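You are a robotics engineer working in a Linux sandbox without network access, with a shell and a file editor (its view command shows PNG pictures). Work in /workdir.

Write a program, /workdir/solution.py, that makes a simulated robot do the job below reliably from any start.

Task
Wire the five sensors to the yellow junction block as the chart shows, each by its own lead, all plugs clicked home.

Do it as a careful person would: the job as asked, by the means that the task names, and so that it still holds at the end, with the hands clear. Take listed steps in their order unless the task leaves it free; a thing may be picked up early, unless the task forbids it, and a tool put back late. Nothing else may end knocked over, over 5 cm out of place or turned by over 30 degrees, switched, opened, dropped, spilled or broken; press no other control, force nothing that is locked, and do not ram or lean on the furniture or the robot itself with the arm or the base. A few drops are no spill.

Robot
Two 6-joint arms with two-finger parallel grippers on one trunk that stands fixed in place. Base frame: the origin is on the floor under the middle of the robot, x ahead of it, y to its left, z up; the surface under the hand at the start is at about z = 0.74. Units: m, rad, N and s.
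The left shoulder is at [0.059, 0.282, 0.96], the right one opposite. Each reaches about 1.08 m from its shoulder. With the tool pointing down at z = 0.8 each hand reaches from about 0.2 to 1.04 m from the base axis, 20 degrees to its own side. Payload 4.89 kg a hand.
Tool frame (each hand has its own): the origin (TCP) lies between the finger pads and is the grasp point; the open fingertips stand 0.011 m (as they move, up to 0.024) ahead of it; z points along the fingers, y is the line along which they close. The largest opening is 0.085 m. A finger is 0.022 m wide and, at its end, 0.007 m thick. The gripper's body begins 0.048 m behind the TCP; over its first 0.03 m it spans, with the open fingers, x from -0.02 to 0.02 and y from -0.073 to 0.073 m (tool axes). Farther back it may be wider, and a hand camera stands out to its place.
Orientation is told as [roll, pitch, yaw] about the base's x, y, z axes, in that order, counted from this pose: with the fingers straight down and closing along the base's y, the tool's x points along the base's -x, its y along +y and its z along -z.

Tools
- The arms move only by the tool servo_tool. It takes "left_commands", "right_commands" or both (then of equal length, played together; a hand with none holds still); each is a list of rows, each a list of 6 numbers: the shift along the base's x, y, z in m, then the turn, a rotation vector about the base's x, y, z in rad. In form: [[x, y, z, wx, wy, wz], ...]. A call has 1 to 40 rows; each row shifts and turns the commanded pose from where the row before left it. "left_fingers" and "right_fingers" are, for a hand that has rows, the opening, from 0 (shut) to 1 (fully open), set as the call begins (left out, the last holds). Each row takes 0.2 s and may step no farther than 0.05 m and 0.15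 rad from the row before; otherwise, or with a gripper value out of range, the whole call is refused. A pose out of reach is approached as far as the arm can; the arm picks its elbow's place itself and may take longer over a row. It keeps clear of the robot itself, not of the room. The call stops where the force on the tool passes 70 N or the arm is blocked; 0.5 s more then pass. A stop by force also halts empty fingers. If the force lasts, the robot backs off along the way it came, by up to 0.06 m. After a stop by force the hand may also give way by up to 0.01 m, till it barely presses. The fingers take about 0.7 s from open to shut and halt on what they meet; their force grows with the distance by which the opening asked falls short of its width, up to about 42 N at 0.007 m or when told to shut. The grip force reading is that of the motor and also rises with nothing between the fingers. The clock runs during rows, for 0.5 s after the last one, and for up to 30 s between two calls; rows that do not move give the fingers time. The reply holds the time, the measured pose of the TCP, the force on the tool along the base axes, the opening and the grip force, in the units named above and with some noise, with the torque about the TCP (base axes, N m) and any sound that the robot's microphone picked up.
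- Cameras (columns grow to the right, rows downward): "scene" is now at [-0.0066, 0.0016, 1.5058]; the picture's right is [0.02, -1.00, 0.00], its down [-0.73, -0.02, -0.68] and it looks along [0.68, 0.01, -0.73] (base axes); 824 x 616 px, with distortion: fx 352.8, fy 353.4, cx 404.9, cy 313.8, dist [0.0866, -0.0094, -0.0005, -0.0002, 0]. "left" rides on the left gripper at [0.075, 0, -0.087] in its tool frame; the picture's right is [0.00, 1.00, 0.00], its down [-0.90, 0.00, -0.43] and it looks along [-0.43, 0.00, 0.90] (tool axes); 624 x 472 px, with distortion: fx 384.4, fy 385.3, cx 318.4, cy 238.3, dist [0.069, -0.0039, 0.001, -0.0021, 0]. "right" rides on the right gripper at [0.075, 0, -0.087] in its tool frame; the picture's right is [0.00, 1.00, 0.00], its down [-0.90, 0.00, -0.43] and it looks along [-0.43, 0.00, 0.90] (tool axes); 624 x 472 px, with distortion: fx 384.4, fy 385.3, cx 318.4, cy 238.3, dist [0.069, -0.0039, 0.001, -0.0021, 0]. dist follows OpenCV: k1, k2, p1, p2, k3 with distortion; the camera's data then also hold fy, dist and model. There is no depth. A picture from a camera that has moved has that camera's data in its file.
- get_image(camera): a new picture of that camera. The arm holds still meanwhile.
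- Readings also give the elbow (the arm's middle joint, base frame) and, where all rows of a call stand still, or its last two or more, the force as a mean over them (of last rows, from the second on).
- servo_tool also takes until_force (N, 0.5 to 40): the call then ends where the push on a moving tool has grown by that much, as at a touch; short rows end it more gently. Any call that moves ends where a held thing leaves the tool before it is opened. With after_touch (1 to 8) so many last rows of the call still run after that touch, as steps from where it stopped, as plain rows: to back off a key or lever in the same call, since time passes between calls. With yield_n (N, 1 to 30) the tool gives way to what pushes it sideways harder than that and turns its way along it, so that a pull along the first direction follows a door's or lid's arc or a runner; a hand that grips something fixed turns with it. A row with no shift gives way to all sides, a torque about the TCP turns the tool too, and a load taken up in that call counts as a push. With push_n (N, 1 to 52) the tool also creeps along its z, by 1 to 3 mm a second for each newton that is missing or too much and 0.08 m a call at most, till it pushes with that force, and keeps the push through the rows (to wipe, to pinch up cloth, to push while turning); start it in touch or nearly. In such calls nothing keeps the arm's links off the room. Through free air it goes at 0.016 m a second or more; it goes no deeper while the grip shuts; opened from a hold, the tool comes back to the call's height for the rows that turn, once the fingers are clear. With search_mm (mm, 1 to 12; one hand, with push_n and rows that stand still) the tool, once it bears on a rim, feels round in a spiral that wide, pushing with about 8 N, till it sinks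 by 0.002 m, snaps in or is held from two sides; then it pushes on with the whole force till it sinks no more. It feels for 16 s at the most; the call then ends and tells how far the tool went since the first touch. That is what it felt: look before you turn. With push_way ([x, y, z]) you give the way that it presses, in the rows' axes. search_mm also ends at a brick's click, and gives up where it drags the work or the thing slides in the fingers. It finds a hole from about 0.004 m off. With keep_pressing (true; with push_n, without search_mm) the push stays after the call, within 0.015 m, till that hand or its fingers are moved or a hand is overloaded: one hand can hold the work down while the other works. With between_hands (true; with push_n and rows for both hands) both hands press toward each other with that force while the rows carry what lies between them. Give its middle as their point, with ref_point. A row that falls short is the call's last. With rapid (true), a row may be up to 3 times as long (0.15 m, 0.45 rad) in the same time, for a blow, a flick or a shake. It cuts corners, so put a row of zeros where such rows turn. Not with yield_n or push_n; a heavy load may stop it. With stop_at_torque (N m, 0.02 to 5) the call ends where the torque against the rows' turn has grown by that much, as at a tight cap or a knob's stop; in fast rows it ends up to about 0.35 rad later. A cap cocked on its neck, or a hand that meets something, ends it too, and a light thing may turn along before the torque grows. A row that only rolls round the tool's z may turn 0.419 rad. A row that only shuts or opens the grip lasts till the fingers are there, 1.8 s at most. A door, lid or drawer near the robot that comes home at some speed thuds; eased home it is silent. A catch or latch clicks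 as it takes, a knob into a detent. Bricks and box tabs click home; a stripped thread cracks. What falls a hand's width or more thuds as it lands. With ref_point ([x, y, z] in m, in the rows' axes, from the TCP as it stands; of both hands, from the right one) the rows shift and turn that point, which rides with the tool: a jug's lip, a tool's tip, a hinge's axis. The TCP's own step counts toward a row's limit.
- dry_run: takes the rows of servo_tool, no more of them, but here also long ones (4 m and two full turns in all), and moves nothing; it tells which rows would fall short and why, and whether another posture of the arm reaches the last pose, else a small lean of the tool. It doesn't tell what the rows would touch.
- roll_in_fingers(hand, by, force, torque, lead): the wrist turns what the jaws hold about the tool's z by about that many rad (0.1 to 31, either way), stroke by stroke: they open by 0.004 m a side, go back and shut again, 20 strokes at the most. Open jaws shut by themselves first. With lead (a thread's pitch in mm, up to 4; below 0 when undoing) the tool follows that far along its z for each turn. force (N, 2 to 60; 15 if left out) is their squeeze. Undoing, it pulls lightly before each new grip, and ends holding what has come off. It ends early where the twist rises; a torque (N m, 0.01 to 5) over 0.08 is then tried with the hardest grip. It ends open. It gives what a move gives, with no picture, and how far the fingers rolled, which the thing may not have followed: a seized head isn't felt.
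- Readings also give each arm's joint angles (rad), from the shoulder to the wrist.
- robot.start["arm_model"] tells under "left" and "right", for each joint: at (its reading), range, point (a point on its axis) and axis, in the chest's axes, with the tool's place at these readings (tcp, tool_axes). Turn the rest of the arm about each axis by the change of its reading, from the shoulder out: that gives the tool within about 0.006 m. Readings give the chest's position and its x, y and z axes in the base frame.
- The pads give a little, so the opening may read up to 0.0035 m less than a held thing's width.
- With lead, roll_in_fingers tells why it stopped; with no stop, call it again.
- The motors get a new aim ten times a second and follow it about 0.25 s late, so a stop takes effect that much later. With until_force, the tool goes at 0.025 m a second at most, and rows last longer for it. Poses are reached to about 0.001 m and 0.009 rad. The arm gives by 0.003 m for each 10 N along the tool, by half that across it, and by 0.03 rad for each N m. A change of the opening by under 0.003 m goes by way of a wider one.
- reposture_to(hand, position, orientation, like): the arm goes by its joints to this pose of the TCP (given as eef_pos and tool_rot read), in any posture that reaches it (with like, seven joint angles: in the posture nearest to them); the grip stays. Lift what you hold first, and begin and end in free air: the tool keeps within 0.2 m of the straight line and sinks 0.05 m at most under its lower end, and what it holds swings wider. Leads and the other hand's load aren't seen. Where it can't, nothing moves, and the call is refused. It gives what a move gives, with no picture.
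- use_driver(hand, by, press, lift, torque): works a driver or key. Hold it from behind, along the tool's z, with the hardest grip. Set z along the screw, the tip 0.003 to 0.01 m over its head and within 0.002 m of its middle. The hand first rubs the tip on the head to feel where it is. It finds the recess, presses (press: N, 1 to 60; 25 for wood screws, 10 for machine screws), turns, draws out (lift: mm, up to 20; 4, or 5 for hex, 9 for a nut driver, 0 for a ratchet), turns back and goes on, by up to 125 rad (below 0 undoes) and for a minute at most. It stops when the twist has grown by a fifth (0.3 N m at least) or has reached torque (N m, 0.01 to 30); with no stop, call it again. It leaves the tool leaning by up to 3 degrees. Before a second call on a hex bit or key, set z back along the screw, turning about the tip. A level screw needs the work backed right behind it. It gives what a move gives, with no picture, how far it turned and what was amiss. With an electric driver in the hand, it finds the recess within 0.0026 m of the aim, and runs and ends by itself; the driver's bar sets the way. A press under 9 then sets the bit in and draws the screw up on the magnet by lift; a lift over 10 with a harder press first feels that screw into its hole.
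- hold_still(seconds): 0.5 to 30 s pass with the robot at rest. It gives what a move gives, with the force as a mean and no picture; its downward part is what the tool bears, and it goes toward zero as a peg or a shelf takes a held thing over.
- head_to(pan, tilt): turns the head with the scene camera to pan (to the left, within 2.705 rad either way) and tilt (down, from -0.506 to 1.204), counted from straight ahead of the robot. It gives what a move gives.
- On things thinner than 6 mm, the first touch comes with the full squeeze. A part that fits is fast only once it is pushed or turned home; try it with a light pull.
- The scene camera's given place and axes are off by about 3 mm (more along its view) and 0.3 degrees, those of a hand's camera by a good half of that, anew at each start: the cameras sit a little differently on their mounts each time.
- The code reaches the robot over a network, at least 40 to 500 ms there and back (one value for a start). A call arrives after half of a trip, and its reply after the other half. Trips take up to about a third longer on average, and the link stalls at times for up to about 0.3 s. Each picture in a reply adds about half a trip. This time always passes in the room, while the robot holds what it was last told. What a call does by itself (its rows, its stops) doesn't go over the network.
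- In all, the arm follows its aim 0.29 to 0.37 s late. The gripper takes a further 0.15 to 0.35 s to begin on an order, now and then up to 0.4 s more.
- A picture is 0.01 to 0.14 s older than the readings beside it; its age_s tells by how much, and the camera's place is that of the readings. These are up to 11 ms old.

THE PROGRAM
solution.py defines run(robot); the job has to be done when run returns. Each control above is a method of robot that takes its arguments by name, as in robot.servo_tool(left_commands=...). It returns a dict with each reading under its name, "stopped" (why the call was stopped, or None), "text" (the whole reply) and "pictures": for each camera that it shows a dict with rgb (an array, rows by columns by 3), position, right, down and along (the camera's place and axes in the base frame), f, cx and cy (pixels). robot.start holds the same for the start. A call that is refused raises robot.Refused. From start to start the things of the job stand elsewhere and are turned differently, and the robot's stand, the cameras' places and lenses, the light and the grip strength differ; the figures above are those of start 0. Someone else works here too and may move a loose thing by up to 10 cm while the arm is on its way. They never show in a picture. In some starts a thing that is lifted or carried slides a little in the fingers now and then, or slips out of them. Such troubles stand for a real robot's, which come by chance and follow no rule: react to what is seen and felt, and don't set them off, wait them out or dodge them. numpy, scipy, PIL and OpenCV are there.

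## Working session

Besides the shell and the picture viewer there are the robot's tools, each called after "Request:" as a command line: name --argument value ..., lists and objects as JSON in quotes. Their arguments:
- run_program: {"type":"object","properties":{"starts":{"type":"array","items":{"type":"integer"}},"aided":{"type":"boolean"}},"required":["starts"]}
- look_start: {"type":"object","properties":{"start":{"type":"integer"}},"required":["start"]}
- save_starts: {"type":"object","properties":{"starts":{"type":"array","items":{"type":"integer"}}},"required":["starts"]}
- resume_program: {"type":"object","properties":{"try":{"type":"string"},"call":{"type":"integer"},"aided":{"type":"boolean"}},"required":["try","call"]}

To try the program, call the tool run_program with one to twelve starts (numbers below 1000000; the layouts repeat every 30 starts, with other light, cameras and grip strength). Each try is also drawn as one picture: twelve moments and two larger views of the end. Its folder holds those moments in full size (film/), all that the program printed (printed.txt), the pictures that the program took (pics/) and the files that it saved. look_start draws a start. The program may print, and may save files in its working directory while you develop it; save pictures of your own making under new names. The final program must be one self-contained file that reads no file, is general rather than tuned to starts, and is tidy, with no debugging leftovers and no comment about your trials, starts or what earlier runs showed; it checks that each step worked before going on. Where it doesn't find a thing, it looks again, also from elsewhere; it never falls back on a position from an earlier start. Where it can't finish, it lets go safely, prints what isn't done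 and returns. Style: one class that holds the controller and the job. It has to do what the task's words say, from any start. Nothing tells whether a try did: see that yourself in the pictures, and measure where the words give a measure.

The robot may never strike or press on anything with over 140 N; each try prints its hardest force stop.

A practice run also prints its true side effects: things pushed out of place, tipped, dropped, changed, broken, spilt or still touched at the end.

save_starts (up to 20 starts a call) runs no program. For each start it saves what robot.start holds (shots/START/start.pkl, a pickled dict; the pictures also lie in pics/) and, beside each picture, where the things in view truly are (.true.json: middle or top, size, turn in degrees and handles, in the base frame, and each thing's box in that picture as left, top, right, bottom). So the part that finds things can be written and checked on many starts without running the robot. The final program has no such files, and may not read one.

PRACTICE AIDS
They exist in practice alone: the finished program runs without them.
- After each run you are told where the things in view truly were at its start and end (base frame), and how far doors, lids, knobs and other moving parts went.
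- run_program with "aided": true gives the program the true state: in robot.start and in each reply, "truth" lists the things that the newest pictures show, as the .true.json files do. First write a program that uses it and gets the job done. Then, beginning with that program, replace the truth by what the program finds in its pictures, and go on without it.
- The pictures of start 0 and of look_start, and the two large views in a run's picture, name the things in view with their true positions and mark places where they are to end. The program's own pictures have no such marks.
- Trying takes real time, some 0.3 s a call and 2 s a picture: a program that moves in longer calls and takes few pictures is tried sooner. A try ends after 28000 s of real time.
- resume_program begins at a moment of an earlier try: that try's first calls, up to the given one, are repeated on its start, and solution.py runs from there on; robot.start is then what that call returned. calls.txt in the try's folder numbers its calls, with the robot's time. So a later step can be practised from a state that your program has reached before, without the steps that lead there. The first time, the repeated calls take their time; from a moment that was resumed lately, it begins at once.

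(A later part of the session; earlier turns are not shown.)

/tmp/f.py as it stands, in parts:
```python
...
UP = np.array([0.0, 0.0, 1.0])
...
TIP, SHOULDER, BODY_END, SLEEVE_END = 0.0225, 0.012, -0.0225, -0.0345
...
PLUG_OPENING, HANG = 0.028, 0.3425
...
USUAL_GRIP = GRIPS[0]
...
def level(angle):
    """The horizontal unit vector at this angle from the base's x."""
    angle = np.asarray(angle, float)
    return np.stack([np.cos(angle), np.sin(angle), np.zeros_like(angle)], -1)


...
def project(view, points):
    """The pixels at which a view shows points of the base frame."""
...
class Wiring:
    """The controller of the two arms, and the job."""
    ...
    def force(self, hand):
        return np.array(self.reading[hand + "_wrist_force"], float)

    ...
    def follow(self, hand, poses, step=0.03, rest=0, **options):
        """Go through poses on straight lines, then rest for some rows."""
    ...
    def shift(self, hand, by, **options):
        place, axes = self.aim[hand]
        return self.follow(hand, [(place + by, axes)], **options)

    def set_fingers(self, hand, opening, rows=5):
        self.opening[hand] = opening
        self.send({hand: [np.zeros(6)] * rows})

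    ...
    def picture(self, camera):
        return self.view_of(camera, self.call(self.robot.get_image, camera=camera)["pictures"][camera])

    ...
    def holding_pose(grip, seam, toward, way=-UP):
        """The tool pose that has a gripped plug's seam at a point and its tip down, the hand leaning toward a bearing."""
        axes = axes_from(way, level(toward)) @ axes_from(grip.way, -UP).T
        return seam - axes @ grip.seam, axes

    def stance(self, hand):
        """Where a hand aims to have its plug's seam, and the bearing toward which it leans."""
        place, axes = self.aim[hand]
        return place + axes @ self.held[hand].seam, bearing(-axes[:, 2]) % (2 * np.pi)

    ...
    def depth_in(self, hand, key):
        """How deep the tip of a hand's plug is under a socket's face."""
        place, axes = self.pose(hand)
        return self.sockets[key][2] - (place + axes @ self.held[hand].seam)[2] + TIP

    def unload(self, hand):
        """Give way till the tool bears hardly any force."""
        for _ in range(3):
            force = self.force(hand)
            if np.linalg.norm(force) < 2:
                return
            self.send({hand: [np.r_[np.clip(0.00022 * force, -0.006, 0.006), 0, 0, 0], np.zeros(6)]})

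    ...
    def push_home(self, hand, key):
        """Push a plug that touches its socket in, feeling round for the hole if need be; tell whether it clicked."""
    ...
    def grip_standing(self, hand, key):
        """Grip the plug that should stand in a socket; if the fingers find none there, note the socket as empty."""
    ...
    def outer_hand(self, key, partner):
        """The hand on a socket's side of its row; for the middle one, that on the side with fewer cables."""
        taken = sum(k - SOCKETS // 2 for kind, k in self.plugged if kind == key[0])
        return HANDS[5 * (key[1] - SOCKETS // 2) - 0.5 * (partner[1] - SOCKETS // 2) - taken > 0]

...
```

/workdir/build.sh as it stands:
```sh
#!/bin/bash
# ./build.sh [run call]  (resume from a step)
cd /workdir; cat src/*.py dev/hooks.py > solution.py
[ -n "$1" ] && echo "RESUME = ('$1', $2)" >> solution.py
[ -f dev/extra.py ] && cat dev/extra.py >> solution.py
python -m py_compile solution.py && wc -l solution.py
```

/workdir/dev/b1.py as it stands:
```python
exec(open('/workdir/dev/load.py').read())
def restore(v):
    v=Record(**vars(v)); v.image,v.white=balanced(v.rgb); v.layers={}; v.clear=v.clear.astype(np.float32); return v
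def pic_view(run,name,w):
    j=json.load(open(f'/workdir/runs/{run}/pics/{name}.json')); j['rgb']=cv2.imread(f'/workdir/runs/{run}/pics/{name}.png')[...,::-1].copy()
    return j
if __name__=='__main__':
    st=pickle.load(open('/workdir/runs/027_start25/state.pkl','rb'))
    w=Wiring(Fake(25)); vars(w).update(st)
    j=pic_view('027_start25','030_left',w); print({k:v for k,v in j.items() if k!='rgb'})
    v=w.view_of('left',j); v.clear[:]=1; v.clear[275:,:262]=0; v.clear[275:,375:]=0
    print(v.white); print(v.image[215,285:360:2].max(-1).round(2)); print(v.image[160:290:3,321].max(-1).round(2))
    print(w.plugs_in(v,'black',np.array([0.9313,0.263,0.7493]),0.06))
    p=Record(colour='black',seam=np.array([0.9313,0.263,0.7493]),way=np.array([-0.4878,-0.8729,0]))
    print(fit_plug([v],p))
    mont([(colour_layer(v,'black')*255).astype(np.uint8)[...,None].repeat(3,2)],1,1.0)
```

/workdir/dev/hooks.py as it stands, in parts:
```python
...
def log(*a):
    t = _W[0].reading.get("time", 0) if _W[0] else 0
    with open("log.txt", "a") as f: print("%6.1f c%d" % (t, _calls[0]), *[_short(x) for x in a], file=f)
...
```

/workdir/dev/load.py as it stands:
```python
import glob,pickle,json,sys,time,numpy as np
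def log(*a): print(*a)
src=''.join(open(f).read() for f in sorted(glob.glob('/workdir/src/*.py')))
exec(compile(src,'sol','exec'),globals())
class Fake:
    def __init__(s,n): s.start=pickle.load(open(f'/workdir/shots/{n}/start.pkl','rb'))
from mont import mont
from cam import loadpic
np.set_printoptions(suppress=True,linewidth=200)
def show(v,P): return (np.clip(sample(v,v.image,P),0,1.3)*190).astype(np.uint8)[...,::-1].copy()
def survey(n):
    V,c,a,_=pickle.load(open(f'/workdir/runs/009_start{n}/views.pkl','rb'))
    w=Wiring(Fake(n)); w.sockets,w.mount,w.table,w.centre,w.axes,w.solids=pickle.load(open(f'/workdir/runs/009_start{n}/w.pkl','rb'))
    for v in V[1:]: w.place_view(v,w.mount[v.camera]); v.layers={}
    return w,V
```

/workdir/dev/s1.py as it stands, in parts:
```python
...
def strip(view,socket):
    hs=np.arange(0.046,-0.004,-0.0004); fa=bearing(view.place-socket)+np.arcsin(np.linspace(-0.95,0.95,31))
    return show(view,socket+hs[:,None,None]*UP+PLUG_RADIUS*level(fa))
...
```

```bash
cd /workdir; sed -n '/colour=black/,$p' runs/031_start167/log.txt | grep -v "  seen" | cut -c1-210 | head -120
```

```text
 281.9 c97 FETCH {cost=7.0287 colour=black hand=left place=[0.7576 0.2329 0.7642] due=True}
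 298.5 c102   pinch 0.0038 [0.0007 0.0002 0.0006] [-0.0194  0.28    0.    ]
 325.5 c109 FETCH {cost=0.8892 plug={colour=black seam=[0.7504 0.5103 0.7482] way=[ 0.9726 -0.2326  0.    ] swell=0.0899 doubt=0.0452} hand=left slant=0.6109 opening=0.028 due=True}
 341.6 c112   fit black err [ 2.3 -0.3 -3.8] tilt 90.0 74 doubt 0.0269
 350.7 c116   down [ 0.0004 -0.0002  0.    ] [-0.1  0.  -0.1] False
 353.3 c117   grip left 0.0148 36.2 {colour=black seam=[-0.0007 -0.      0.0272] way=[0.576  0.     0.8175] sound=True}
 353.3 c118   held grip [ 0.9 -0.3 -3.5] tilt 90.0 76 width 0.0148
 356.0 c119 STEP black ['left'] False
 356.0 c119   meeting [0.0, 0.32, 0.11, 0.6, 0.3, 0.057] 0.0611 1.0552
 393.1 c129   hang off [ 4. 39.  8.] err [ 0.   0.9 -1.1] tilt 3.4 3 doubt 0.0655
 393.1 c129   take -0.2 0.0388 0.0117 0.2064 35.0
 407.4 c134   grip right 0.0144 35.8 {colour=black seam=[ 0.0035 -0.      0.0252] way=[ 0.5769 -0.      0.8168] sound=True}
 407.4 c135   held grip [ 1.  -0.1 -0.9] tilt 3.5 3 width 0.0144
 409.6 c136 STEP black ['left', 'right'] False
 409.6 c136   leaning left ('sensor', 2) -1.0 0.0114 0.1119
 409.6 c136   leaning right ('port', 4) -4.0 0.012 0.1043
 425.6 c143   held over [ 1.2 -0.4 -4. ] tilt 0.1 14 width 0.0148
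 431.5 c145   touch 0.0051 [0.3 0.4 1.3]
 443.1 c147   searched False 0.01 [0.2 0.5 1.1]
 446.6 c148   push False 0.0099 [ 0.4 -2.7  1.7] [-0.0005  0.0033]
 453.8 c152 TROUBLE the black plug did not click home 
 453.8 c152 STEP black ['left', 'right'] False
 453.8 c152   leaning left ('sensor', 2) -1.0 0.0114 0.1119
 453.8 c152   leaning right ('port', 4) -4.0 0.012 0.1043
 460.8 c158   held over [ 1.2 -0.  -3.7] tilt 0.2 14 width 0.0148
 466.5 c160   face 0.0037
 470.8 c162    stroke 0.039 True
 475.4 c164    stroke 0.039 True
 480.0 c166    stroke 0.039 True
 484.6 c168    stroke 0.039 True
 489.1 c170    stroke 0.039 True
 493.7 c172    stroke 0.039 True
 497.8 c174   touch 0.0053 [-0.4  0.7  0.7]
 501.7 c175   push False 0.0076 [-1.7  3.6 -1.7] [0.     0.0022]
 509.1 c179 TROUBLE the black plug did not click home 
 509.1 c179 STEP black ['left', 'right'] False
 509.1 c179   leaning left ('sensor', 2) -1.0 0.0114 0.1119
 509.1 c179   leaning right ('port', 4) -4.0 0.012 0.1043
 514.9 c184   held over [ 1.4 -0.  -3.6] tilt 0.5 13 width 0.0148
 520.9 c186   face 0.0038
 525.6 c188    stroke 0.051 True
 531.0 c190    stroke 0.051 True
 536.3 c192    stroke 0.051 True
 541.6 c194    stroke 0.051 True
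 546.8 c196    stroke 0.051 True
 552.2 c198    stroke 0.051 True
 555.9 c200   touch 0.0054 [-0.6  0.6 -0.2]
 560.3 c201   push False 0.0098 [-0.9 -1.5  1.3] [-0.0001  0.0024]
 566.1 c204 TROUBLE the black plug did not click home 
 566.1 c204 STEP black ['left', 'right'] False
 566.1 c204   leaning left ('sensor', 2) -1.0 0.0114 0.1119
 566.1 c204   leaning right ('port', 4) -4.0 0.012 0.1043
 571.9 c209   held over [ 1.3 -0.2 -3.4] tilt 0.2 13 width 0.0148
 578.0 c211   face 0.0038
 583.2 c213    stroke 0.063 True
 589.2 c215    stroke 0.063 True
 595.2 c217    stroke 0.063 True
 601.1 c219    stroke 0.063 True
 607.0 c221    stroke 0.063 True
 612.9 c223    stroke 0.063 True
 617.5 c225   touch 0.0049 [ 0.8 -0.4 -0.1]
 627.7 c227   searched False 0.0102 [ 0.4 -0.2  1.4]
 631.3 c228   push False 0.0103 [ 0.4 -0.9 -0.5] [-0.0001  0.0019]
 634.2 c229 TROUBLE the black plug did not click home 
 634.2 c229 STEP black ['left', 'right'] False
 634.2 c229   leaning left ('sensor', 2) -1.0 0.0114 0.1119
 634.2 c229   leaning right ('port', 4) -4.0 0.012 0.1043
 640.0 c234   held over [ 1.   0.2 -3.8] tilt 0.3 12 width 0.0148
 646.1 c236   face 0.0039
 651.5 c238    stroke 0.069 True
 657.6 c240    stroke 0.069 True
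 663.8 c242    stroke 0.069 True
 670.0 c244    stroke 0.069 True
 676.1 c246    stroke 0.069 True
 682.2 c248    stroke 0.069 True
 686.7 c250   touch 0.0051 [-1.   0.6  0.9]
 690.6 c251   push False 0.0067 [-2.3  4.5  1. ] [0.0001 0.0021]
 697.8 c255 TROUBLE the black plug did not click home 
 697.8 c255 STEP black ['left', 'right'] False
 697.8 c255   leaning left ('sensor', 2) -1.0 0.0114 0.1119
 697.8 c255   leaning right ('port', 4) -4.0 0.012 0.1043
 700.8 c256   meeting [0.04, -0.24, 0.11, -0.3, 0.6, 0.096] 0.089 0.6659
 731.0 c266   hang off [ 24. -15.  32.] err [-0.5  0.5  1.2] tilt 52.1 50 doubt 0.1363
 736.5 c268   hang off [ 24. -15.  32.] err [-0.5  0.4  1.2] tilt 52.1 50 doubt 0.1361
 743.8 c270   hang off [ 24. -15.  32.] err [-0.6  0.7  1.3] tilt 52.4 50 doubt 0.1362
 743.8 c270   take 1.1 0.0303 0.0067 0.6406 35.0
 743.8 c270 TROUBLE no clear way for the left hand 
 752.2 c271   back None 0.12 True [-0.2  0.7  0. ] [0.03, -0.02, -0.01]
 752.2 c271 STEP black ['right'] False
 756.6 c272   meeting [0.0, -0.24, 0.11, 0.6, 0.6, 0.087] 0.0594 0.4754
 790.2 c283   hang off [25. 10. 31.] err [-0.5  0.2  0.6] tilt 52.4 50 doubt 0.137
 795.5 c285   hang off [25. 10. 31.] err [-0.5  0.2  0.6] tilt 52.3 50 doubt 0.1426
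 803.1 c287   hang off [25. 10. 31.] err [-0.5  0.3  0.6] tilt 52.3 50 doubt 0.1426
 803.1 c287   take 0.8 0.0518 0.0107 1.6 57.0
 803.1 c287 TROUBLE no clear way for the left hand 
 811.5 c288   back None 0.12 True [-0.4 -0.3  0. ] [0.0, 0.01, -0.03]
 811.5 c288 STEP black ['right'] False
 816.0 c289   meeting [0.0, -0.28, 0.11, 1.2, 0.6, 0.089] 0.0594 0.4483
 849.1 c300   hang None [ 0.6653 -0.2294  0.8507] [([0.683, -0.211, 0.885], 50)]
 853.1 c302   hang None [ 0.6653 -0.2294  0.8507] [([0.683, -0.211, 0.885], 50)]
 859.0 c304   hang None [ 0.6653 -0.2294  0.8507] [([0.683, -0.211, 0.885], 50)]
 862.9 c306   hang None [ 0.6653 -0.2294  0.8507] [([0.683, -0.211, 0.885], 50)]
 866.8 c308   hang None [ 0.6653 -0.2294  0.8507] [([0.683, -0.211, 0.885], 50)]
 872.6 c310   hang None [ 0.6653 -0.2294  0.8507] [([0.683, -0.211, 0.885], 50)]
 876.5 c312   hang None [ 0.6653 -0.2294  0.8507] [([0.683, -0.211, 0.885], 50)]
 876.5 c312 TROUBLE the hanging black plug is not seen clearly 
 883.0 c313   back None 0.12 True [ 0.1  0.9 -0.6] [-0.02, 0.0, 0.02]
 906.6 c318   back None 0.12 True [0.1 0.5 0.1] [-0.04, -0.01, 0.03]
```

```bash
cd /workdir && for s in 174 178; do echo == $s; grep -E "push|touch|INJ|INSP|TROUBLE|STEP|  !|rest|searched|held over|face" runs/031_start$s/log.txt | cut -c1-170 | tail -42; done
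```

```text
== 174
 507.9 c191 STEP green ['right'] True
 522.9 c199   held over [ 0.4 -0.2  0.3] tilt 0.1 1 width 0.0151
 528.1 c201   touch 0.0062 [0.1 1.3 0.5]
 532.7 c202   push True 0.0123 [-2.5  0.4 -0.1] [-0.0001  0.0003]
 591.5 c224 STEP red ['left'] False
 639.3 c242 STEP red ['left', 'right'] False
 653.4 c249   held over [ 0.5 -0.2  0.6] tilt 0.2 1 width 0.015
 657.7 c251   touch 0.0011 [ 0.2 -0.6  0.8]
 661.0 c252   searched True 0.012 [-0.8 -0.4  2.1]
 665.6 c254   push True 0.0119 [ 1.2  0.2 -0.4] [-0.0002 -0.0006]
 675.4 c257 STEP red ['left'] True
 691.4 c265   held over [-0.3 -0.2 -0.5] tilt 0.2 0 width 0.0151
 696.5 c267   touch 0.0059 [ 0.1  0.  -2.1]
 701.5 c268   push True 0.0124 [-0.8  3.5 -0.7] [ 0.001  -0.0002]
 716.8 c274 INJECT ('sensor', 1)
 742.2 c289    !  ['heard: pop']
 744.6 c290 rest 0.0003 False
 777.3 c299 INSPECT {('sensor', 1): np.float32(0.06289022), ('port', 0): np.float32(1.0), ('sensor', 3): np.float32(1.0), ('port', 1): np.float32(0.88908756), ('sensor', 
 813.0 c309 TROUBLE the orange plug was not gripped well 
 818.6 c310 STEP orange [] True
 835.4 c319    !  ['heard: pop']
 841.0 c320 STEP orange ['left'] False
 893.2 c339 STEP orange ['left', 'right'] False
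 906.6 c346   held over [1.4 0.1 0.7] tilt 0.3 1 width 0.0148
 910.5 c348   touch 0.0009 [ 0.1 -0.1  0.7]
 914.4 c349   searched True 0.011 [-3.8 -0.9  0.5]
 921.1 c353   push True 0.0109 [ 0.6 -0.8  1.1] [-0.0003 -0.0005]
 932.8 c356 STEP orange ['right'] True
 949.8 c364   held over [0.4 0.3 0.7] tilt 0.5 1 width 0.0141
 954.9 c366   touch 0.0058 [1.  0.4 0.4]
 959.7 c367   push True 0.0118 [-0.1 -0.9  1.7] [-0.      0.0002]
1012.7 c384 STEP black ['left'] False
1064.6 c402 STEP black ['left', 'right'] False
1080.4 c409   held over [-0.4  0.3  1. ] tilt 0.3 1 width 0.015
1084.3 c411   touch 0.0011 [-0.9  0.2  1.2]
1088.3 c412   searched True 0.0154 [0.7 0.3 0.5]
1091.6 c413   push True 0.0158 [ 0.2 -1.   0.3] [-0.0001  0.    ]
1105.3 c416 STEP black ['right'] True
1120.3 c424   held over [ 0.4  0.3 -0.6] tilt 0.3 1 width 0.0146
1125.9 c426   touch 0.0065 [0.6 0.1 0.3]
1130.2 c427   push True 0.0129 [ 1.4  1.  -0.3] [0.0004 0.0003]
1167.7 c438 INSPECT {} 0.9621
== 178
 329.8 c117   touch -0.0007 [ 0.8 -0.7  1.5]
 337.3 c118   searched True 0.011 [-0.2  2.   0.4]
 344.8 c122   push True 0.0115 [-1.   1.5  1.2] [-0.0011 -0.0009]
 360.4 c129 STEP orange ['right'] True
 376.9 c137   held over [ 0.1  0.5 -0.7] tilt 0.2 4 width 0.0151
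 382.7 c139   touch 0.0064 [-0.1 -0.4  1.3]
 387.6 c140   push True 0.0124 [1.6 1.2 0.4] [-0.0005  0.001 ]
 428.4 c155 STEP blue ['right'] False
 477.4 c173 STEP blue ['right', 'left'] False
 488.9 c178   held over [0.  0.3 0.6] tilt 0.1 1 width 0.0146
 493.9 c180   touch 0.0037 [-0.9  0.3  0.8]
 499.1 c181   push True 0.0131 [-9.  -1.3 19.8] [0.0009 0.0006]
 516.5 c187 STEP blue ['left'] True
 532.9 c195   held over [ 0.8 -0.5  1.8] tilt 0.4 1 width 0.0146
 537.2 c197   touch -0.0005 [0.4 0.6 1.2]
 541.0 c198   searched True 0.0107 [-0.1 -0.5  2.3]
 545.8 c200   push True 0.011 [-2.1  0.1  0.8] [-0.0003 -0.0004]
 600.7 c219 STEP red ['left'] False
 648.7 c237 STEP red ['left', 'right'] False
 663.1 c244   held over [0.2 0.4 0.2] tilt 0.2 1 width 0.0142
 667.6 c246   touch 0.0016 [-0.1  0.2  1.9]
 674.2 c247   searched True 0.0173 [-0.4  0.5  3.1]
 679.2 c249   push True 0.0176 [ 0.1 -0.4  2.5] [0.0007 0.001 ]
 693.0 c254 STEP red ['left'] True
 709.4 c262   held over [0.4 0.5 1.1] tilt 0.1 1 width 0.0148
 714.7 c264   touch 0.0055 [1.2 0.  0.7]
 720.0 c265   push True 0.0171 [-2.3  0.3 18.2] [ 0.0004 -0.0003]
 736.5 c271 INJECT ('sensor', 3)
 767.2 c287    !  ['heard: pop']
 769.8 c288 rest 0.0023 False
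 807.2 c298 INSPECT {('sensor', 2): np.float32(0.927801), ('port', 4): np.float32(0.938438), ('sensor', 1): np.float32(1.0), ('port', 0): np.float32(1.0), ('sensor', 3): 
 877.3 c322 STEP green ['left'] False
 937.7 c344 STEP green ['left', 'right'] False
 951.4 c351   held over [ 0.5 -0.4  0.5] tilt 0.4 1 width 0.0148
 955.8 c353   touch 0.0005 [-0.4 -0.3  0.8]
 961.5 c354   searched True 0.0129 [-2.3 -0.9 -0.6]
 967.5 c357   push True 0.013 [-4.2  0.5  2.6] [-0.0012  0.0007]
 982.5 c362 STEP green ['right'] True
 998.7 c370   held over [ 0.  -0.5  0.3] tilt 0.2 1 width 0.0146
1004.4 c372   touch 0.0058 [ 0.7 -0.2  0.9]
1009.2 c373   push True 0.0117 [ 0.1 -0.4  0.3] [-0.0004 -0.0001]
1047.1 c384 INSPECT {} 0.8797
```

```bash
cd /workdir && cat > dev/s6.py <<'E'
import pickle,sys,numpy as np,glob
for run in sys.argv[1:]:
  for d in sorted(glob.glob('/workdir/runs/'+run)):
    try: S=pickle.load(open(d+'/seats.pkl','rb'))
    except Exception: continue
    for s in S:
        out=[]
        for key,c in s['plugged'].items():
            T=sorted([t for t in s['truth'] if t['name']==c+' plug'],key=lambda t:np.linalg.norm(np.array(t['centre'])-s['sockets'][key]-[0,0,0.018]))
            if T:
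                z=T[0]['centre'][2]-(0.819 if key[0]=='sensor' else 0.789)
                if z>0.0005: out.append((key,c,round(z*1000),T[0]['tilt']))
        print(d[-12:],s['call'],out)
E
python dev/s6.py '031*' '030*' '029*' | grep -v '\[\]'; sed -n '/colour=green/,/colour=red/p' runs/031_start174/log.txt | cut -c1-170 | grep -v seen | head -40;  sed -n '/INJECT/,/FETCH/p' runs/031_start178/log.txt | cut -c1-170 | grep -v seen
```

```text
031_start174 299 [(('sensor', 0), 'green', 3, 4)]
031_start174 438 [(('sensor', 0), 'green', 3, 3)]
031_start175 509 [(('port', 2), 'red', 1, 1), (('sensor', 1), 'orange', 1, 2)]
031_start175 690 [(('port', 2), 'red', 3, 4), (('sensor', 1), 'orange', 1, 2)]
031_start175 830 [(('sensor', 1), 'orange', 1, 2)]
031_start176 292 [(('port', 1), 'blue', 8, 24)]
031_start177 287 [(('port', 0), 'orange', 3, 35)]
031_start177 476 [(('port', 2), 'red', 1, 2)]
031_start178 298 [(('sensor', 3), 'blue', 8, 8)]
031_start178 384 [(('sensor', 3), 'blue', 2, 2)]
030_start167 407 [(('port', 4), 'black', 9, 11)]
030_start168 400 [(('port', 0), 'orange', 9, 2)]
030_start168 423 [(('port', 0), 'orange', 1, 2)]
030_start170 398 [(('port', 0), 'orange', 8, 19)]
 385.8 c146 FETCH {cost=-1.8338 plug={colour=green seam=[0.519  0.223  0.7479] way=[ 0.1825 -0.9832  0.    ] swell=-0.1017 doubt=0.0258} hand=left slant=0.6109 opening=0.
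 397.9 c148   fit green err [-0.7 -0.5  0.9] tilt 90.0 90 doubt 0.0126
 407.8 c153   down [ 0.0005 -0.0011  0.0002] [-0.4  0.2  0. ] False
 410.2 c154   grip left 0.0146 23.8 {colour=green seam=[-0.0013  0.      0.0267] way=[0.5768 0.     0.8169] sound=True}
 410.2 c155   held grip [-0.1 -0.4 -0.3] tilt 90.0 90 width 0.0146
 412.4 c156 STEP green ['left'] False
 412.4 c156   meeting [0.0, 0.24, 0.15, 0.6, 0.3, 0.099] 0.0629 1.0375
 453.2 c167   hang off [17. 30. -1.] err [ 0.3  0.3 -0. ] tilt 1.7 3 doubt 0.0224
 453.2 c167   take 0.3 0.0489 0.0058 0.5245 35.0
 463.2 c171   grip right 0.0151 23.5 {colour=green seam=[0.0035 0.     0.0259] way=[0.5725 0.     0.8199] sound=True}
 463.2 c172   held grip [ 0.2  0.1 -0.2] tilt 1.7 2 width 0.0151
 465.0 c173 STEP green ['left', 'right'] False
 465.0 c173   leaning left ('sensor', 0) 2.0 0.0109 0.1103
 465.0 c173   leaning right ('port', 3) -2.0 0.0126 0.1152
 478.4 c180   held over [0.1 0.  0.2] tilt 0.3 0 width 0.0146
 481.9 c182   touch -0.0016 [ 0.9 -0.2  2. ]
 487.7 c183   searched True 0.0149 [-0.8 -0.1  3.3]
 493.2 c186   push True 0.0152 [0.  2.3 1.5] [-0.0002  0.0021]
 507.9 c191   back None 0.2 True [ 0.4 -0.3  0.9] [0.01, 0.01, 0.02]
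 507.9 c191 STEP green ['right'] True
 507.9 c191   leaning right ('port', 3) -2.0 0.0126 0.1152
 522.9 c199   held over [ 0.4 -0.2  0.3] tilt 0.1 1 width 0.0151
 528.1 c201   touch 0.0062 [0.1 1.3 0.5]
 532.7 c202   push True 0.0123 [-2.5  0.4 -0.1] [-0.0001  0.0003]
 546.3 c207   back None 0.18 True [-0.2 -0.8  0.3] [-0.01, 0.01, 0.04]
 566.1 c213 FETCH {cost=6.8662 plug={colour=red seam=[0.6064 0.3027 0.7479] way=[-0.0525 -0.9986  0.    ] swell=0.1933 doubt=0.0257} hand=left slant=0.6109 opening=0.028 
 736.5 c271 INJECT ('sensor', 3)
 736.5 c271   leaning right ('sensor', 3) 1.0 0.0088 0.0307
 756.7 c277   grip right 0.0151 21.8 {colour=blue seam=[0.0028 0.     0.0252] way=[ 0.5729 -0.      0.8196] sound=True}
 756.7 c278   held grip [-0.5  0.2  1.6] tilt 0.1 0 width 0.0151
 767.2 c287    !  ['heard: pop']
 769.8 c288 rest 0.0023 False
 781.2 c290   back None 0.21 True [-0.1  0.  -0.6] [0.02, 0.02, 0.0]
 807.2 c298 INSPECT {('sensor', 2): np.float32(0.927801), ('port', 4): np.float32(0.938438), ('sensor', 1): np.float32(1.0), ('port', 0): np.float32(1.0), ('sensor', 3): 
 807.2 c298   leaning right ('sensor', 3) 1.0 0.0088 0.0307
 826.3 c305   grip right 0.0146 21.7 {colour=blue seam=[0.0032 0.     0.0262] way=[ 0.5778 -0.      0.8162] sound=True}
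 826.3 c306   held grip [-6.5  0.4 -5.2] tilt 0.2 2 width 0.0146
 847.2 c311   back None 0.22 True [-0.7 -0.3 -0.1] [0.02, -0.02, 0.02]
 855.6 c314 FETCH {cost=3.5502 plug={colour=green seam=[0.6629 0.245  0.7475] way=[-0.2091 -0.9779  0.    ] swell=-0.1625 doubt=0.0239} hand=left slant=0.6109 opening=0.0
```

```bash
cd /workdir && cat > dev/extra.py <<'E'

# ---- seat experiment
def _z(w, hand, key, tag):
    f = w.force(hand); stop = (w.reading["stopped"] or "")[:0]; snd = [l for l in w.reading["text"].splitlines() if l.startswith("heard")]
    d = w.depth_in(hand, key) if hand in w.held else 0
    w.picture(hand)
    T = sorted([t for t in _T[0] if t["name"].endswith("plug")], key=lambda t: np.linalg.norm(t["centre"] - w.sockets[key]))[0]
    log("    Z", tag, round(1000 * (T["centre"][2] - (0.819 if key[0] == "sensor" else 0.789))), "tilt", T["tilt"], "depth", d, f, snd)
_step0 = Wiring.next_step
def _step(w):
    if len(w.plugged) < 2 or w.held: return _step0(w)
    key = [k for k in w.plugged if k[0] == "port"][0]; hand = w.outer_hand(key, key)
    w.grip_standing(hand, key); _z(w, hand, key, "gripped"); grip = w.held[hand]; toward = w.stance(hand)[1]
    home = w.holding_pose(USUAL_GRIP, w.sockets[key] + SHOULDER * UP, toward)
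    for tilt, off in ((0, 0), (0, 0.002), (0.07, 0), (-0.07, 0), (0.12, 0.001), (-0.12, -0.001)):
        log("CASE", tilt, off)
        for k in range(12):
            pops = w.pops; w.shift(hand, 0.001 * UP, rest=1)
            if tilt == 0 and off == 0 or w.pops > pops: _z(w, hand, key, "up%d" % k)
            if w.pops > pops: break
        w.shift(hand, 0.015 * UP, step=0.003)
        way = -UP * np.cos(tilt) + level(toward) * np.sin(tilt)
        tip = w.sockets[key] + 0.006 * UP + off * level(toward + 1.57)
        w.follow(hand, [w.holding_pose(grip, tip - TIP * way, toward, way)], step=0.003, rest=2)
        w.shift(hand, -0.015 * UP, step=0.001, until_force=6); _z(w, hand, key, "touch")
        c = w.push_home(hand, key); _z(w, hand, key, "pushed %s" % c)
        w.unload(hand); _z(w, hand, key, "unloaded")
        w.shift(hand, 0.008 * UP, step=0.001, until_force=4); _z(w, hand, key, "pulled")
        w.unload(hand); _z(w, hand, key, "unloaded")
        w.set_fingers(hand, PLUG_OPENING, rows=4); _z(w, hand, key, "open")
        w.follow(hand, [home], step=0.003, rest=2); w.set_fingers(hand, 0.0, rows=6); _z(w, hand, key, "regripped")
        w.shift(hand, -0.012 * UP, step=0.001, until_force=12); _z(w, hand, key, "repressed")
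        w.unload(hand); w.set_fingers(hand, PLUG_OPENING, rows=4); _z(w, hand, key, "open")
        w.follow(hand, [home], step=0.003, rest=2); w.set_fingers(hand, 0.0, rows=6)
    raise SystemError("end")
Wiring.next_step = _step
E
./build.sh
```

```text
1721 solution.py
```

Request:
run_program --starts '[174,178,176,177]' --aided true

```text
start 174: the program ran to its end; ended at 469 s after 274 calls; force stops 0; side effects: orange lead b is still touched; picture: runs/032_start174/film.png
truly, at the start (base frame, m): green lead middle [0.471, 0.348, 0.743]; green plug middle [0.47, 0.22, 0.747], turned -170.0 degrees; green plug middle [0.518, 0.229, 0.747], turned 11.0 degrees; orange lead middle [0.692, -0.253, 0.743]; orange plug middle [0.705, -0.125, 0.747], turned -16.0 degrees; orange plug middle [0.751, -0.139, 0.747], turned -16.0 degrees; black lead middle [0.697, 0.447, 0.744]; black plug middle [0.712, 0.323, 0.747], turned 20.0 degrees; black plug middle [0.762, 0.331, 0.747], turned 18.0 degrees; blue lead middle [0.617, -0.247, 0.743]; blue plug middle [0.601, -0.12, 0.747], turned -3.0 degrees; blue plug middle [0.649, -0.123, 0.747], turned 176.0 degrees; red lead middle [0.635, 0.434, 0.744]; red plug middle [0.607, 0.309, 0.747], turned 178.0 degrees; red plug middle [0.656, 0.307, 0.747], turned -1.0 degrees; wiring chart middle [0.945, 0.123, 0.873], turned -77.0 degrees
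truly, at the end (base frame, m): green lead middle [0.471, 0.348, 0.743]; green plug middle [0.47, 0.22, 0.747], turned -170.0 degrees; green plug middle [0.518, 0.229, 0.747], turned 11.0 degrees; orange lead middle [0.67, 0.122, 0.838]; orange plug middle [0.75, 0.156, 0.819], turned 9.0 degrees; orange plug middle [0.615, 0.213, 0.789], turned 37.0 degrees; black lead middle [0.697, 0.447, 0.744]; black plug middle [0.712, 0.323, 0.747], turned 20.0 degrees; black plug middle [0.762, 0.331, 0.747], turned 18.0 degrees; blue lead middle [0.617, -0.247, 0.743]; blue plug middle [0.601, -0.12, 0.747], turned -3.0 degrees; blue plug middle [0.649, -0.123, 0.747], turned 176.0 degrees; red lead middle [0.635, 0.434, 0.744]; red plug middle [0.607, 0.309, 0.747], turned 178.0 degrees; red plug middle [0.656, 0.307, 0.747], turned -1.0 degrees; wiring chart middle [0.945, 0.123, 0.873], turned -77.0 degrees
Traceback (most recent call last):
  File "solution.py", line 1665, in run
    w.do_job()
    ~~~~~~~~^^
  File "solution.py", line 1597, in do_job
    self.next_step()
    ~~~~~~~~~~~~~~^^
  File "solution.py", line 1720, in _step
    raise SystemError("end")
SystemError: end

plugged 2 t 468.6

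start 178: the program ran to its end; ended at 563 s after 306 calls; force stops 0; side effects: red lead b is still touched; picture: runs/032_start178/film.png
truly, at the start (base frame, m): green lead middle [0.712, 0.368, 0.743]; green plug middle [0.665, 0.249, 0.747], turned 169.0 degrees; green plug middle [0.712, 0.24, 0.747], turned -11.0 degrees; orange lead middle [0.819, -0.308, 0.745]; orange plug middle [0.837, -0.185, 0.747], turned -1.0 degrees; orange plug middle [0.88, -0.204, 0.749], turned 164.0 degrees; black lead middle [0.962, 0.42, 0.743]; black plug middle [0.889, 0.314, 0.747], turned 156.0 degrees; black plug middle [0.933, 0.295, 0.747], turned -23.0 degrees; blue lead middle [0.734, -0.253, 0.743]; blue plug middle [0.658, -0.149, 0.747], turned 26.0 degrees; blue plug middle [0.702, -0.129, 0.747], turned 25.0 degrees; red lead middle [0.849, 0.395, 0.743]; red plug middle [0.784, 0.284, 0.747], turned 160.0 degrees; red plug middle [0.83, 0.268, 0.747], turned -19.0 degrees
truly, at the end (base frame, m): green lead middle [0.712, 0.368, 0.743]; green plug middle [0.665, 0.249, 0.747], turned 169.0 degrees; orange lead middle [0.819, -0.308, 0.745]; orange plug middle [0.837, -0.185, 0.747], turned -1.0 degrees; orange plug middle [0.88, -0.204, 0.749], turned 164.0 degrees; black lead middle [0.962, 0.42, 0.743]; black plug middle [0.889, 0.314, 0.747], turned 156.0 degrees; black plug middle [0.933, 0.295, 0.747], turned -23.0 degrees; blue lead middle [0.734, -0.253, 0.743]; blue plug middle [0.658, -0.149, 0.747], turned 26.0 degrees; blue plug middle [0.702, -0.129, 0.747], turned 25.0 degrees; red lead middle [0.881, 0.045, 0.841]; red plug middle [0.9, -0.062, 0.819], turned 86.0 degrees; red plug middle [0.766, 0.05, 0.789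], turned 162.0 degrees; wiring chart middle [1.085, 0.037, 0.873], turned -84.0 degrees
Setback: the red plug has slipped out of the right hand.
Traceback (most recent call last):
  File "solution.py", line 1665, in run
    w.do_job()
    ~~~~~~~~^^
  File "solution.py", line 1597, in do_job
    self.next_step()
    ~~~~~~~~~~~~~~^^
  File "solution.py", line 1720, in _step
    raise SystemError("end")
SystemError: end

plugged 2 t 563.2

start 176: the program ran to its end; ended at 479 s after 287 calls; force stops 0; side effects: black lead b is still touched; picture: runs/032_start176/film.png
truly, at the start (base frame, m): green lead middle [0.726, 0.322, 0.743]; green plug middle [0.663, 0.21, 0.747], turned 161.0 degrees; green plug middle [0.709, 0.195, 0.747], turned -18.0 degrees; orange lead middle [0.785, -0.398, 0.743]; orange plug middle [0.805, -0.271, 0.747], turned -20.0 degrees; orange plug middle [0.85, -0.287, 0.747], turned -20.0 degrees; black lead middle [0.937, 0.319, 0.743]; black plug middle [0.886, 0.201, 0.747], turned 167.0 degrees; black plug middle [0.933, 0.191, 0.747], turned -13.0 degrees; blue lead middle [0.649, -0.428, 0.743]; blue plug middle [0.674, -0.302, 0.747], turned -22.0 degrees; blue plug middle [0.719, -0.32, 0.747], turned 158.0 degrees; red lead middle [0.857, 0.312, 0.743]; red plug middle [0.791, 0.202, 0.747], turned 159.0 degrees; red plug middle [0.836, 0.186, 0.747], turned -20.0 degrees
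truly, at the end (base frame, m): green lead middle [0.726, 0.322, 0.743]; green plug middle [0.663, 0.21, 0.747], turned 161.0 degrees; green plug middle [0.709, 0.195, 0.747], turned -18.0 degrees; orange lead middle [0.785, -0.398, 0.743]; orange plug middle [0.805, -0.271, 0.747], turned -20.0 degrees; orange plug middle [0.85, -0.287, 0.747], turned -20.0 degrees; black lead middle [0.847, -0.127, 0.811]; black plug middle [0.9, -0.051, 0.819], turned 99.0 degrees; black plug middle [0.765, -0.162, 0.789], turned 13.0 degrees; blue lead middle [0.649, -0.428, 0.743]; blue plug middle [0.674, -0.302, 0.747], turned -22.0 degrees; blue plug middle [0.719, -0.32, 0.747], turned 158.0 degrees; red lead middle [0.857, 0.312, 0.743]; red plug middle [0.791, 0.202, 0.747], turned 159.0 degrees; red plug middle [0.836, 0.186, 0.747], turned -20.0 degrees; wiring chart middle [1.124, -0.118, 0.873], turned -99.0 degrees
Traceback (most recent call last):
  File "solution.py", line 1665, in run
    w.do_job()
    ~~~~~~~~^^
  File "solution.py", line 1597, in do_job
    self.next_step()
    ~~~~~~~~~~~~~~^^
  File "solution.py", line 1720, in _step
    raise SystemError("end")
SystemError: end

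plugged 2 t 479.1

start 177: the program ran to its end; ended at 513 s after 303 calls; force stops 0; side effects: black lead b is still touched; picture: runs/032_start177/film.png
truly, at the start (base frame, m): green lead middle [0.623, 0.235, 0.743]; green plug middle [0.551, 0.129, 0.747], turned 156.0 degrees; green plug middle [0.595, 0.11, 0.747], turned -23.0 degrees; orange lead middle [0.721, -0.44, 0.743]; orange plug middle [0.732, -0.312, 0.747], turned -16.0 degrees; orange plug middle [0.778, -0.325, 0.747], turned -16.0 degrees; black lead middle [0.776, 0.166, 0.744]; black plug middle [0.723, 0.05, 0.747], turned -15.0 degrees; black plug middle [0.77, 0.037, 0.747], turned -15.0 degrees; blue lead middle [0.544, -0.432, 0.743]; blue plug middle [0.538, -0.304, 0.747], turned -8.0 degrees; blue plug middle [0.586, -0.31, 0.747], turned 172.0 degrees; red lead middle [0.746, 0.261, 0.743]; red plug middle [0.702, 0.141, 0.747], turned 170.0 degrees; red plug middle [0.749, 0.133, 0.747], turned -9.0 degrees
truly, at the end (base frame, m): green lead middle [0.623, 0.235, 0.743]; green plug middle [0.551, 0.129, 0.747], turned 156.0 degrees; green plug middle [0.595, 0.11, 0.747], turned -23.0 degrees; orange lead middle [0.721, -0.44, 0.743]; orange plug middle [0.732, -0.312, 0.747], turned -16.0 degrees; orange plug middle [0.778, -0.325, 0.747], turned -16.0 degrees; black lead middle [0.756, -0.186, 0.824]; black plug middle [0.8, -0.1, 0.819], turned 96.0 degrees; black plug middle [0.665, -0.213, 0.789], turned -23.0 degrees; blue lead middle [0.544, -0.432, 0.743]; blue plug middle [0.538, -0.304, 0.747], turned -8.0 degrees; blue plug middle [0.586, -0.31, 0.747], turned 172.0 degrees; red lead middle [0.746, 0.261, 0.743]; red plug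 middle [0.702, 0.141, 0.747], turned 170.0 degrees; red plug middle [0.749, 0.133, 0.748], turned -9.0 degrees; wiring chart middle [1.022, -0.026, 0.873], turned -87.0 degrees
Traceback (most recent call last):
  File "solution.py", line 1665, in run
    w.do_job()
    ~~~~~~~~^^
  File "solution.py", line 1597, in do_job
    self.next_step()
    ~~~~~~~~~~~~~~^^
  File "solution.py", line 1720, in _step
    raise SystemError("end")
SystemError: end

plugged 2 t 512.6
```

```bash
cd /workdir && python - <<'E'
import re
for s in (174,178,176,177):
    print('==',s)
    line=''
    for l in open(f'runs/032_start{s}/log.txt'):
        if 'CASE' in l: print(line); line=l.split('CASE')[1].strip()+': '
        m=re.search(r'Z (.*?) (-?\d+) tilt (\S+) depth (\S+) \[(.*?)\] (.*)',l)
        if m:
            f=[float(x) for x in m[5].split()]
            line+=f"{m[1]}={m[2]}/{m[3]}°(d{float(m[4])*1000:.0f},F{f[2]:.0f}{'!' if 'heard' in m[6] else ''}) "
    print(line)
E
```

```text
== 174
gripped=0/1°(d10,F0) 
0 0: up0=0/1°(d10,F-3) up1=0/1°(d10,F-6) up2=0/1°(d10,F-10) up3=2/1°(d8,F-10) up4=3/0°(d7,F-10) up5=3/0°(d7,F-10) up6=8/1°(d2,F-1!) touch=5/0°(d5,F-0) pushed True=0/0°(d11,F2!) unloaded=0/1°(d11,F-0) pulled=0/1°(d10,F-0) unloaded=0/1°(d10,F-0) open=0/1°(d10,F-0) regripped=0/1°(d10,F2) repressed=0/1°(d10,F0) open=0/1°(d10,F-1) 
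0 0.002: up6=9/1°(d1,F1!) touch=5/0°(d5,F-1) pushed True=0/1°(d11,F-1!) unloaded=0/0°(d11,F-0) pulled=0/0°(d10,F-1) unloaded=0/0°(d10,F-1) open=0/0°(d10,F0) regripped=0/1°(d10,F0) repressed=0/1°(d10,F1) open=0/0°(d10,F0) 
0.07 0: up6=8/1°(d1,F0!) touch=6/5°(d4,F-0) pushed True=0/4°(d9,F0!) unloaded=0/4°(d9,F0!) pulled=0/5°(d9,F-1) unloaded=0/5°(d9,F-1) open=0/4°(d9,F0) regripped=0/4°(d11,F0) repressed=0/3°(d11,F0) open=0/3°(d11,F1) 
-0.07 0: up6=9/3°(d1,F-1!) touch=5/1°(d5,F-0) pushed True=0/1°(d11,F2!) unloaded=0/1°(d11,F2!) pulled=0/1°(d11,F-0) unloaded=0/1°(d11,F-0) open=0/1°(d11,F-0) regripped=0/1°(d10,F-0) repressed=0/1°(d10,F1) open=0/1°(d10,F-0) 
0.12 0.001: up5=8/1°(d2,F2!) touch=5/4°(d5,F0) pushed True=0/4°(d11,F0!) unloaded=0/4°(d11,F0!) pulled=0/5°(d11,F-1) unloaded=0/5°(d11,F-1) open=0/4°(d11,F-0) regripped=0/4°(d11,F0) repressed=0/3°(d11,F-0) open=0/3°(d11,F-1) 
-0.12 -0.001: up7=9/3°(d1,F0!) touch=6/5°(d4,F-2) pushed True=0/5°(d10,F2!) unloaded=0/4°(d10,F0) pulled=0/4°(d10,F0) unloaded=0/4°(d10,F0) open=0/4°(d10,F0) regripped=0/4°(d11,F0) repressed=0/4°(d11,F1) open=0/3°(d12,F0) 
== 178
gripped=0/1°(d10,F0) 
0 0: up0=0/1°(d10,F-2) up1=0/1°(d10,F-4) up2=0/1°(d10,F-8) up3=1/1°(d10,F-10) up4=2/1°(d8,F-11) up5=3/1°(d7,F-10) up6=10/1°(d0,F-1!) touch=5/2°(d5,F1) pushed True=0/0°(d12,F-2!) unloaded=0/0°(d13,F-0) pulled=0/0°(d13,F-1) unloaded=0/0°(d13,F-1) open=0/0°(d13,F0) regripped=0/1°(d10,F-0) repressed=0/1°(d10,F0) open=0/1°(d11,F0) 
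0 0.002: up7=9/1°(d2,F-0!) touch=6/1°(d4,F-2) pushed True=0/2°(d11,F0!) unloaded=0/2°(d11,F0) pulled=0/2°(d11,F-0) unloaded=0/2°(d11,F-0) open=0/2°(d11,F-0) regripped=0/2°(d10,F0) repressed=0/2°(d11,F1) open=0/2°(d10,F0) 
0.07 0: up8=9/4°(d1,F2!) touch=6/5°(d4,F-1) pushed True=0/6°(d10,F0!) unloaded=0/6°(d10,F-0) pulled=0/5°(d10,F-1) unloaded=0/5°(d10,F-1) open=0/3°(d10,F-0) regripped=0/3°(d10,F1) repressed=0/3°(d10,F-0) open=0/3°(d10,F-0) 
-0.07 0: up7=9/4°(d1,F1!) touch=6/1°(d4,F1) pushed True=0/0°(d11,F1!) unloaded=0/1°(d11,F-1) pulled=0/1°(d11,F-1) unloaded=0/1°(d11,F-1) open=0/1°(d11,F1) regripped=0/1°(d10,F0) repressed=0/1°(d10,F1) open=0/1°(d10,F-0) 
0.12 0.001: up8=10/2°(d0,F0!) touch=7/9°(d3,F-1) pushed True=0/4°(d12,F1) unloaded=0/4°(d12,F1) pulled=0/5°(d11,F-1) unloaded=0/5°(d11,F-1) open=0/4°(d11,F-1) regripped=0/3°(d10,F-0) repressed=0/2°(d11,F1) open=0/2°(d10,F-1) 
-0.12 -0.001: up6=9/2°(d2,F-2!) touch=7/5°(d4,F1) pushed True=0/2°(d12,F1!) unloaded=0/2°(d12,F0) pulled=0/1°(d12,F-0) unloaded=0/1°(d12,F-0) open=0/2°(d12,F0) regripped=0/2°(d10,F0) repressed=0/2°(d10,F1) open=0/1°(d10,F-0) 
== 176
gripped=0/1°(d10,F1) 
0 0: up0=0/1°(d10,F-2) up1=0/1°(d10,F-9) up2=0/1°(d10,F-11) up3=1/1°(d9,F-11) up4=2/1°(d8,F-10) up5=3/1°(d7,F-9) up6=9/1°(d1,F2!) touch=9/1°(d1,F-1) pushed True=0/1°(d10,F0) unloaded=0/1°(d10,F0) pulled=0/1°(d10,F-2) unloaded=0/1°(d10,F-2) open=0/1°(d10,F0) regripped=0/2°(d9,F1) repressed=0/1°(d9,F0) open=0/1°(d10,F-0) 
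0 0.002: up7=10/1°(d0,F-0!) touch=6/0°(d4,F-1) pushed True=0/0°(d10,F2!) unloaded=0/0°(d10,F0) pulled=0/1°(d10,F-1) unloaded=0/1°(d10,F-1) open=0/1°(d10,F1) regripped=0/1°(d10,F-1) repressed=0/0°(d10,F0) open=0/0°(d10,F0) 
0.07 0: up8=9/1°(d1,F-1!) touch=9/5°(d0,F-0) pushed True=0/3°(d10,F1) unloaded=0/3°(d10,F0) pulled=0/3°(d10,F0) unloaded=0/3°(d10,F0) open=0/3°(d10,F-0) regripped=0/3°(d10,F1) repressed=0/3°(d10,F1) open=0/3°(d10,F0) 
-0.07 0: up5=8/3°(d2,F-0!) touch=6/2°(d4,F1) pushed True=0/2°(d11,F1!) unloaded=0/2°(d11,F1!) pulled=0/2°(d11,F-0) unloaded=0/2°(d11,F-0) open=0/2°(d11,F0) regripped=0/2°(d9,F0) repressed=0/2°(d9,F0) open=0/2°(d9,F-0) 
0.12 0.001: up10=9/1°(d0,F-1!) touch=6/6°(d4,F-2) pushed True=0/6°(d10,F-1!) unloaded=0/6°(d10,F-1) pulled=0/6°(d10,F-1) unloaded=0/6°(d10,F-1) open=0/4°(d10,F-0) regripped=0/4°(d9,F0) repressed=0/4°(d10,F1) open=0/4°(d10,F-1) 
-0.12 -0.001: up6=9/3°(d2,F1!) touch=6/4°(d5,F1) pushed True=0/4°(d11,F-0!) unloaded=0/3°(d11,F0) pulled=0/3°(d11,F-0) unloaded=0/3°(d11,F-0) open=0/3°(d11,F0) regripped=0/3°(d9,F-0) repressed=0/4°(d9,F2) open=0/4°(d9,F-0) 
== 177
gripped=0/1°(d10,F-0) 
0 0: up0=0/1°(d10,F-2) up1=0/1°(d10,F-4) up2=0/1°(d10,F-10) up3=1/1°(d9,F-10) up4=2/1°(d8,F-10) up5=2/1°(d8,F-10) up6=8/1°(d2,F-1!) touch=10/1°(d0,F-1) pushed True=0/0°(d11,F2) unloaded=0/0°(d11,F0) pulled=0/0°(d11,F-2) unloaded=0/0°(d11,F2) open=0/0°(d12,F-0) regripped=0/0°(d11,F0) repressed=0/0°(d11,F1) open=0/0°(d11,F-0) 
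0 0.002: up7=9/0°(d1,F-2!) touch=6/1°(d4,F-0) pushed True=0/1°(d11,F1!) unloaded=0/0°(d11,F0) pulled=0/1°(d11,F-1) unloaded=0/1°(d11,F-1) open=0/1°(d11,F0) regripped=0/1°(d10,F1) repressed=0/1°(d10,F0) open=0/1°(d11,F0) 
0.07 0: up7=9/1°(d2,F-1!) touch=5/5°(d5,F1) pushed True=0/4°(d10,F1!) unloaded=0/5°(d10,F1) pulled=0/5°(d10,F0) unloaded=0/5°(d10,F0) open=0/3°(d10,F0) regripped=0/3°(d10,F1) repressed=0/3°(d10,F0) open=0/3°(d10,F-1) 
-0.07 0: up5=9/3°(d2,F-1!) touch=5/2°(d5,F0) pushed True=0/2°(d11,F0!) unloaded=0/2°(d11,F0!) pulled=0/2°(d11,F1) unloaded=0/2°(d11,F1) open=0/2°(d11,F1) regripped=0/2°(d11,F-1) repressed=0/2°(d11,F1) open=0/2°(d11,F0) 
0.12 0.001: up6=8/1°(d2,F0!) touch=6/5°(d5,F-1) pushed True=0/5°(d11,F-1!) unloaded=0/5°(d11,F3) pulled=0/5°(d11,F-1) unloaded=0/5°(d11,F-1) open=0/3°(d11,F-0) regripped=0/3°(d11,F0) repressed=0/3°(d12,F1) open=0/3°(d12,F0) 
-0.12 -0.001: up8=9/3°(d2,F-1!) touch=6/5°(d5,F0) pushed True=0/5°(d11,F1!) unloaded=0/4°(d11,F1) pulled=0/4°(d11,F-0) unloaded=0/4°(d11,F-0) open=0/3°(d11,F-0) regripped=0/3°(d10,F0) repressed=0/3°(d10,F1) open=0/3°(d10,F1) 
```

```bash
cd /workdir && python - <<'E'
exec(open('/workdir/dev/b1.py').read().split("if __name__")[0])
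import pickle
h=pickle.load(open('runs/031_start174/held.pkl','rb'))
ims=[cv2.resize(cv2.cvtColor(x['view'].rgb,cv2.COLOR_RGB2BGR)[100:400,160:460],(600,600),interpolation=cv2.INTER_CUBIC) for x in h if x['call'] in (180,)]
s=pickle.load(open('runs/031_start174/seats.pkl','rb'))
for q in s:
  for v in q['views'][:3]:
    p=project(v,q['sockets']['sensor',0]+[0,0,0.01]).astype(int)
    im=cv2.copyMakeBorder(cv2.cvtColor(v.rgb,cv2.COLOR_RGB2BGR),60,60,60,60,0)[p[1]:p[1]+120,p[0]:p[0]+120]
    ims.append(cv2.resize(im,(600,600),interpolation=cv2.INTER_CUBIC))
ims=ims[:6]
cv2.imwrite('v/a.png',np.vstack([np.hstack(ims[:3]),np.hstack(ims[3:6])]))
E
```

```text
Traceback (most recent call last):
  File "<stdin>", line 1, in <module>
  File "<string>", line 1, in <module>
  File "<string>", line 7, in <module>
ModuleNotFoundError: No module named 'mont'
```

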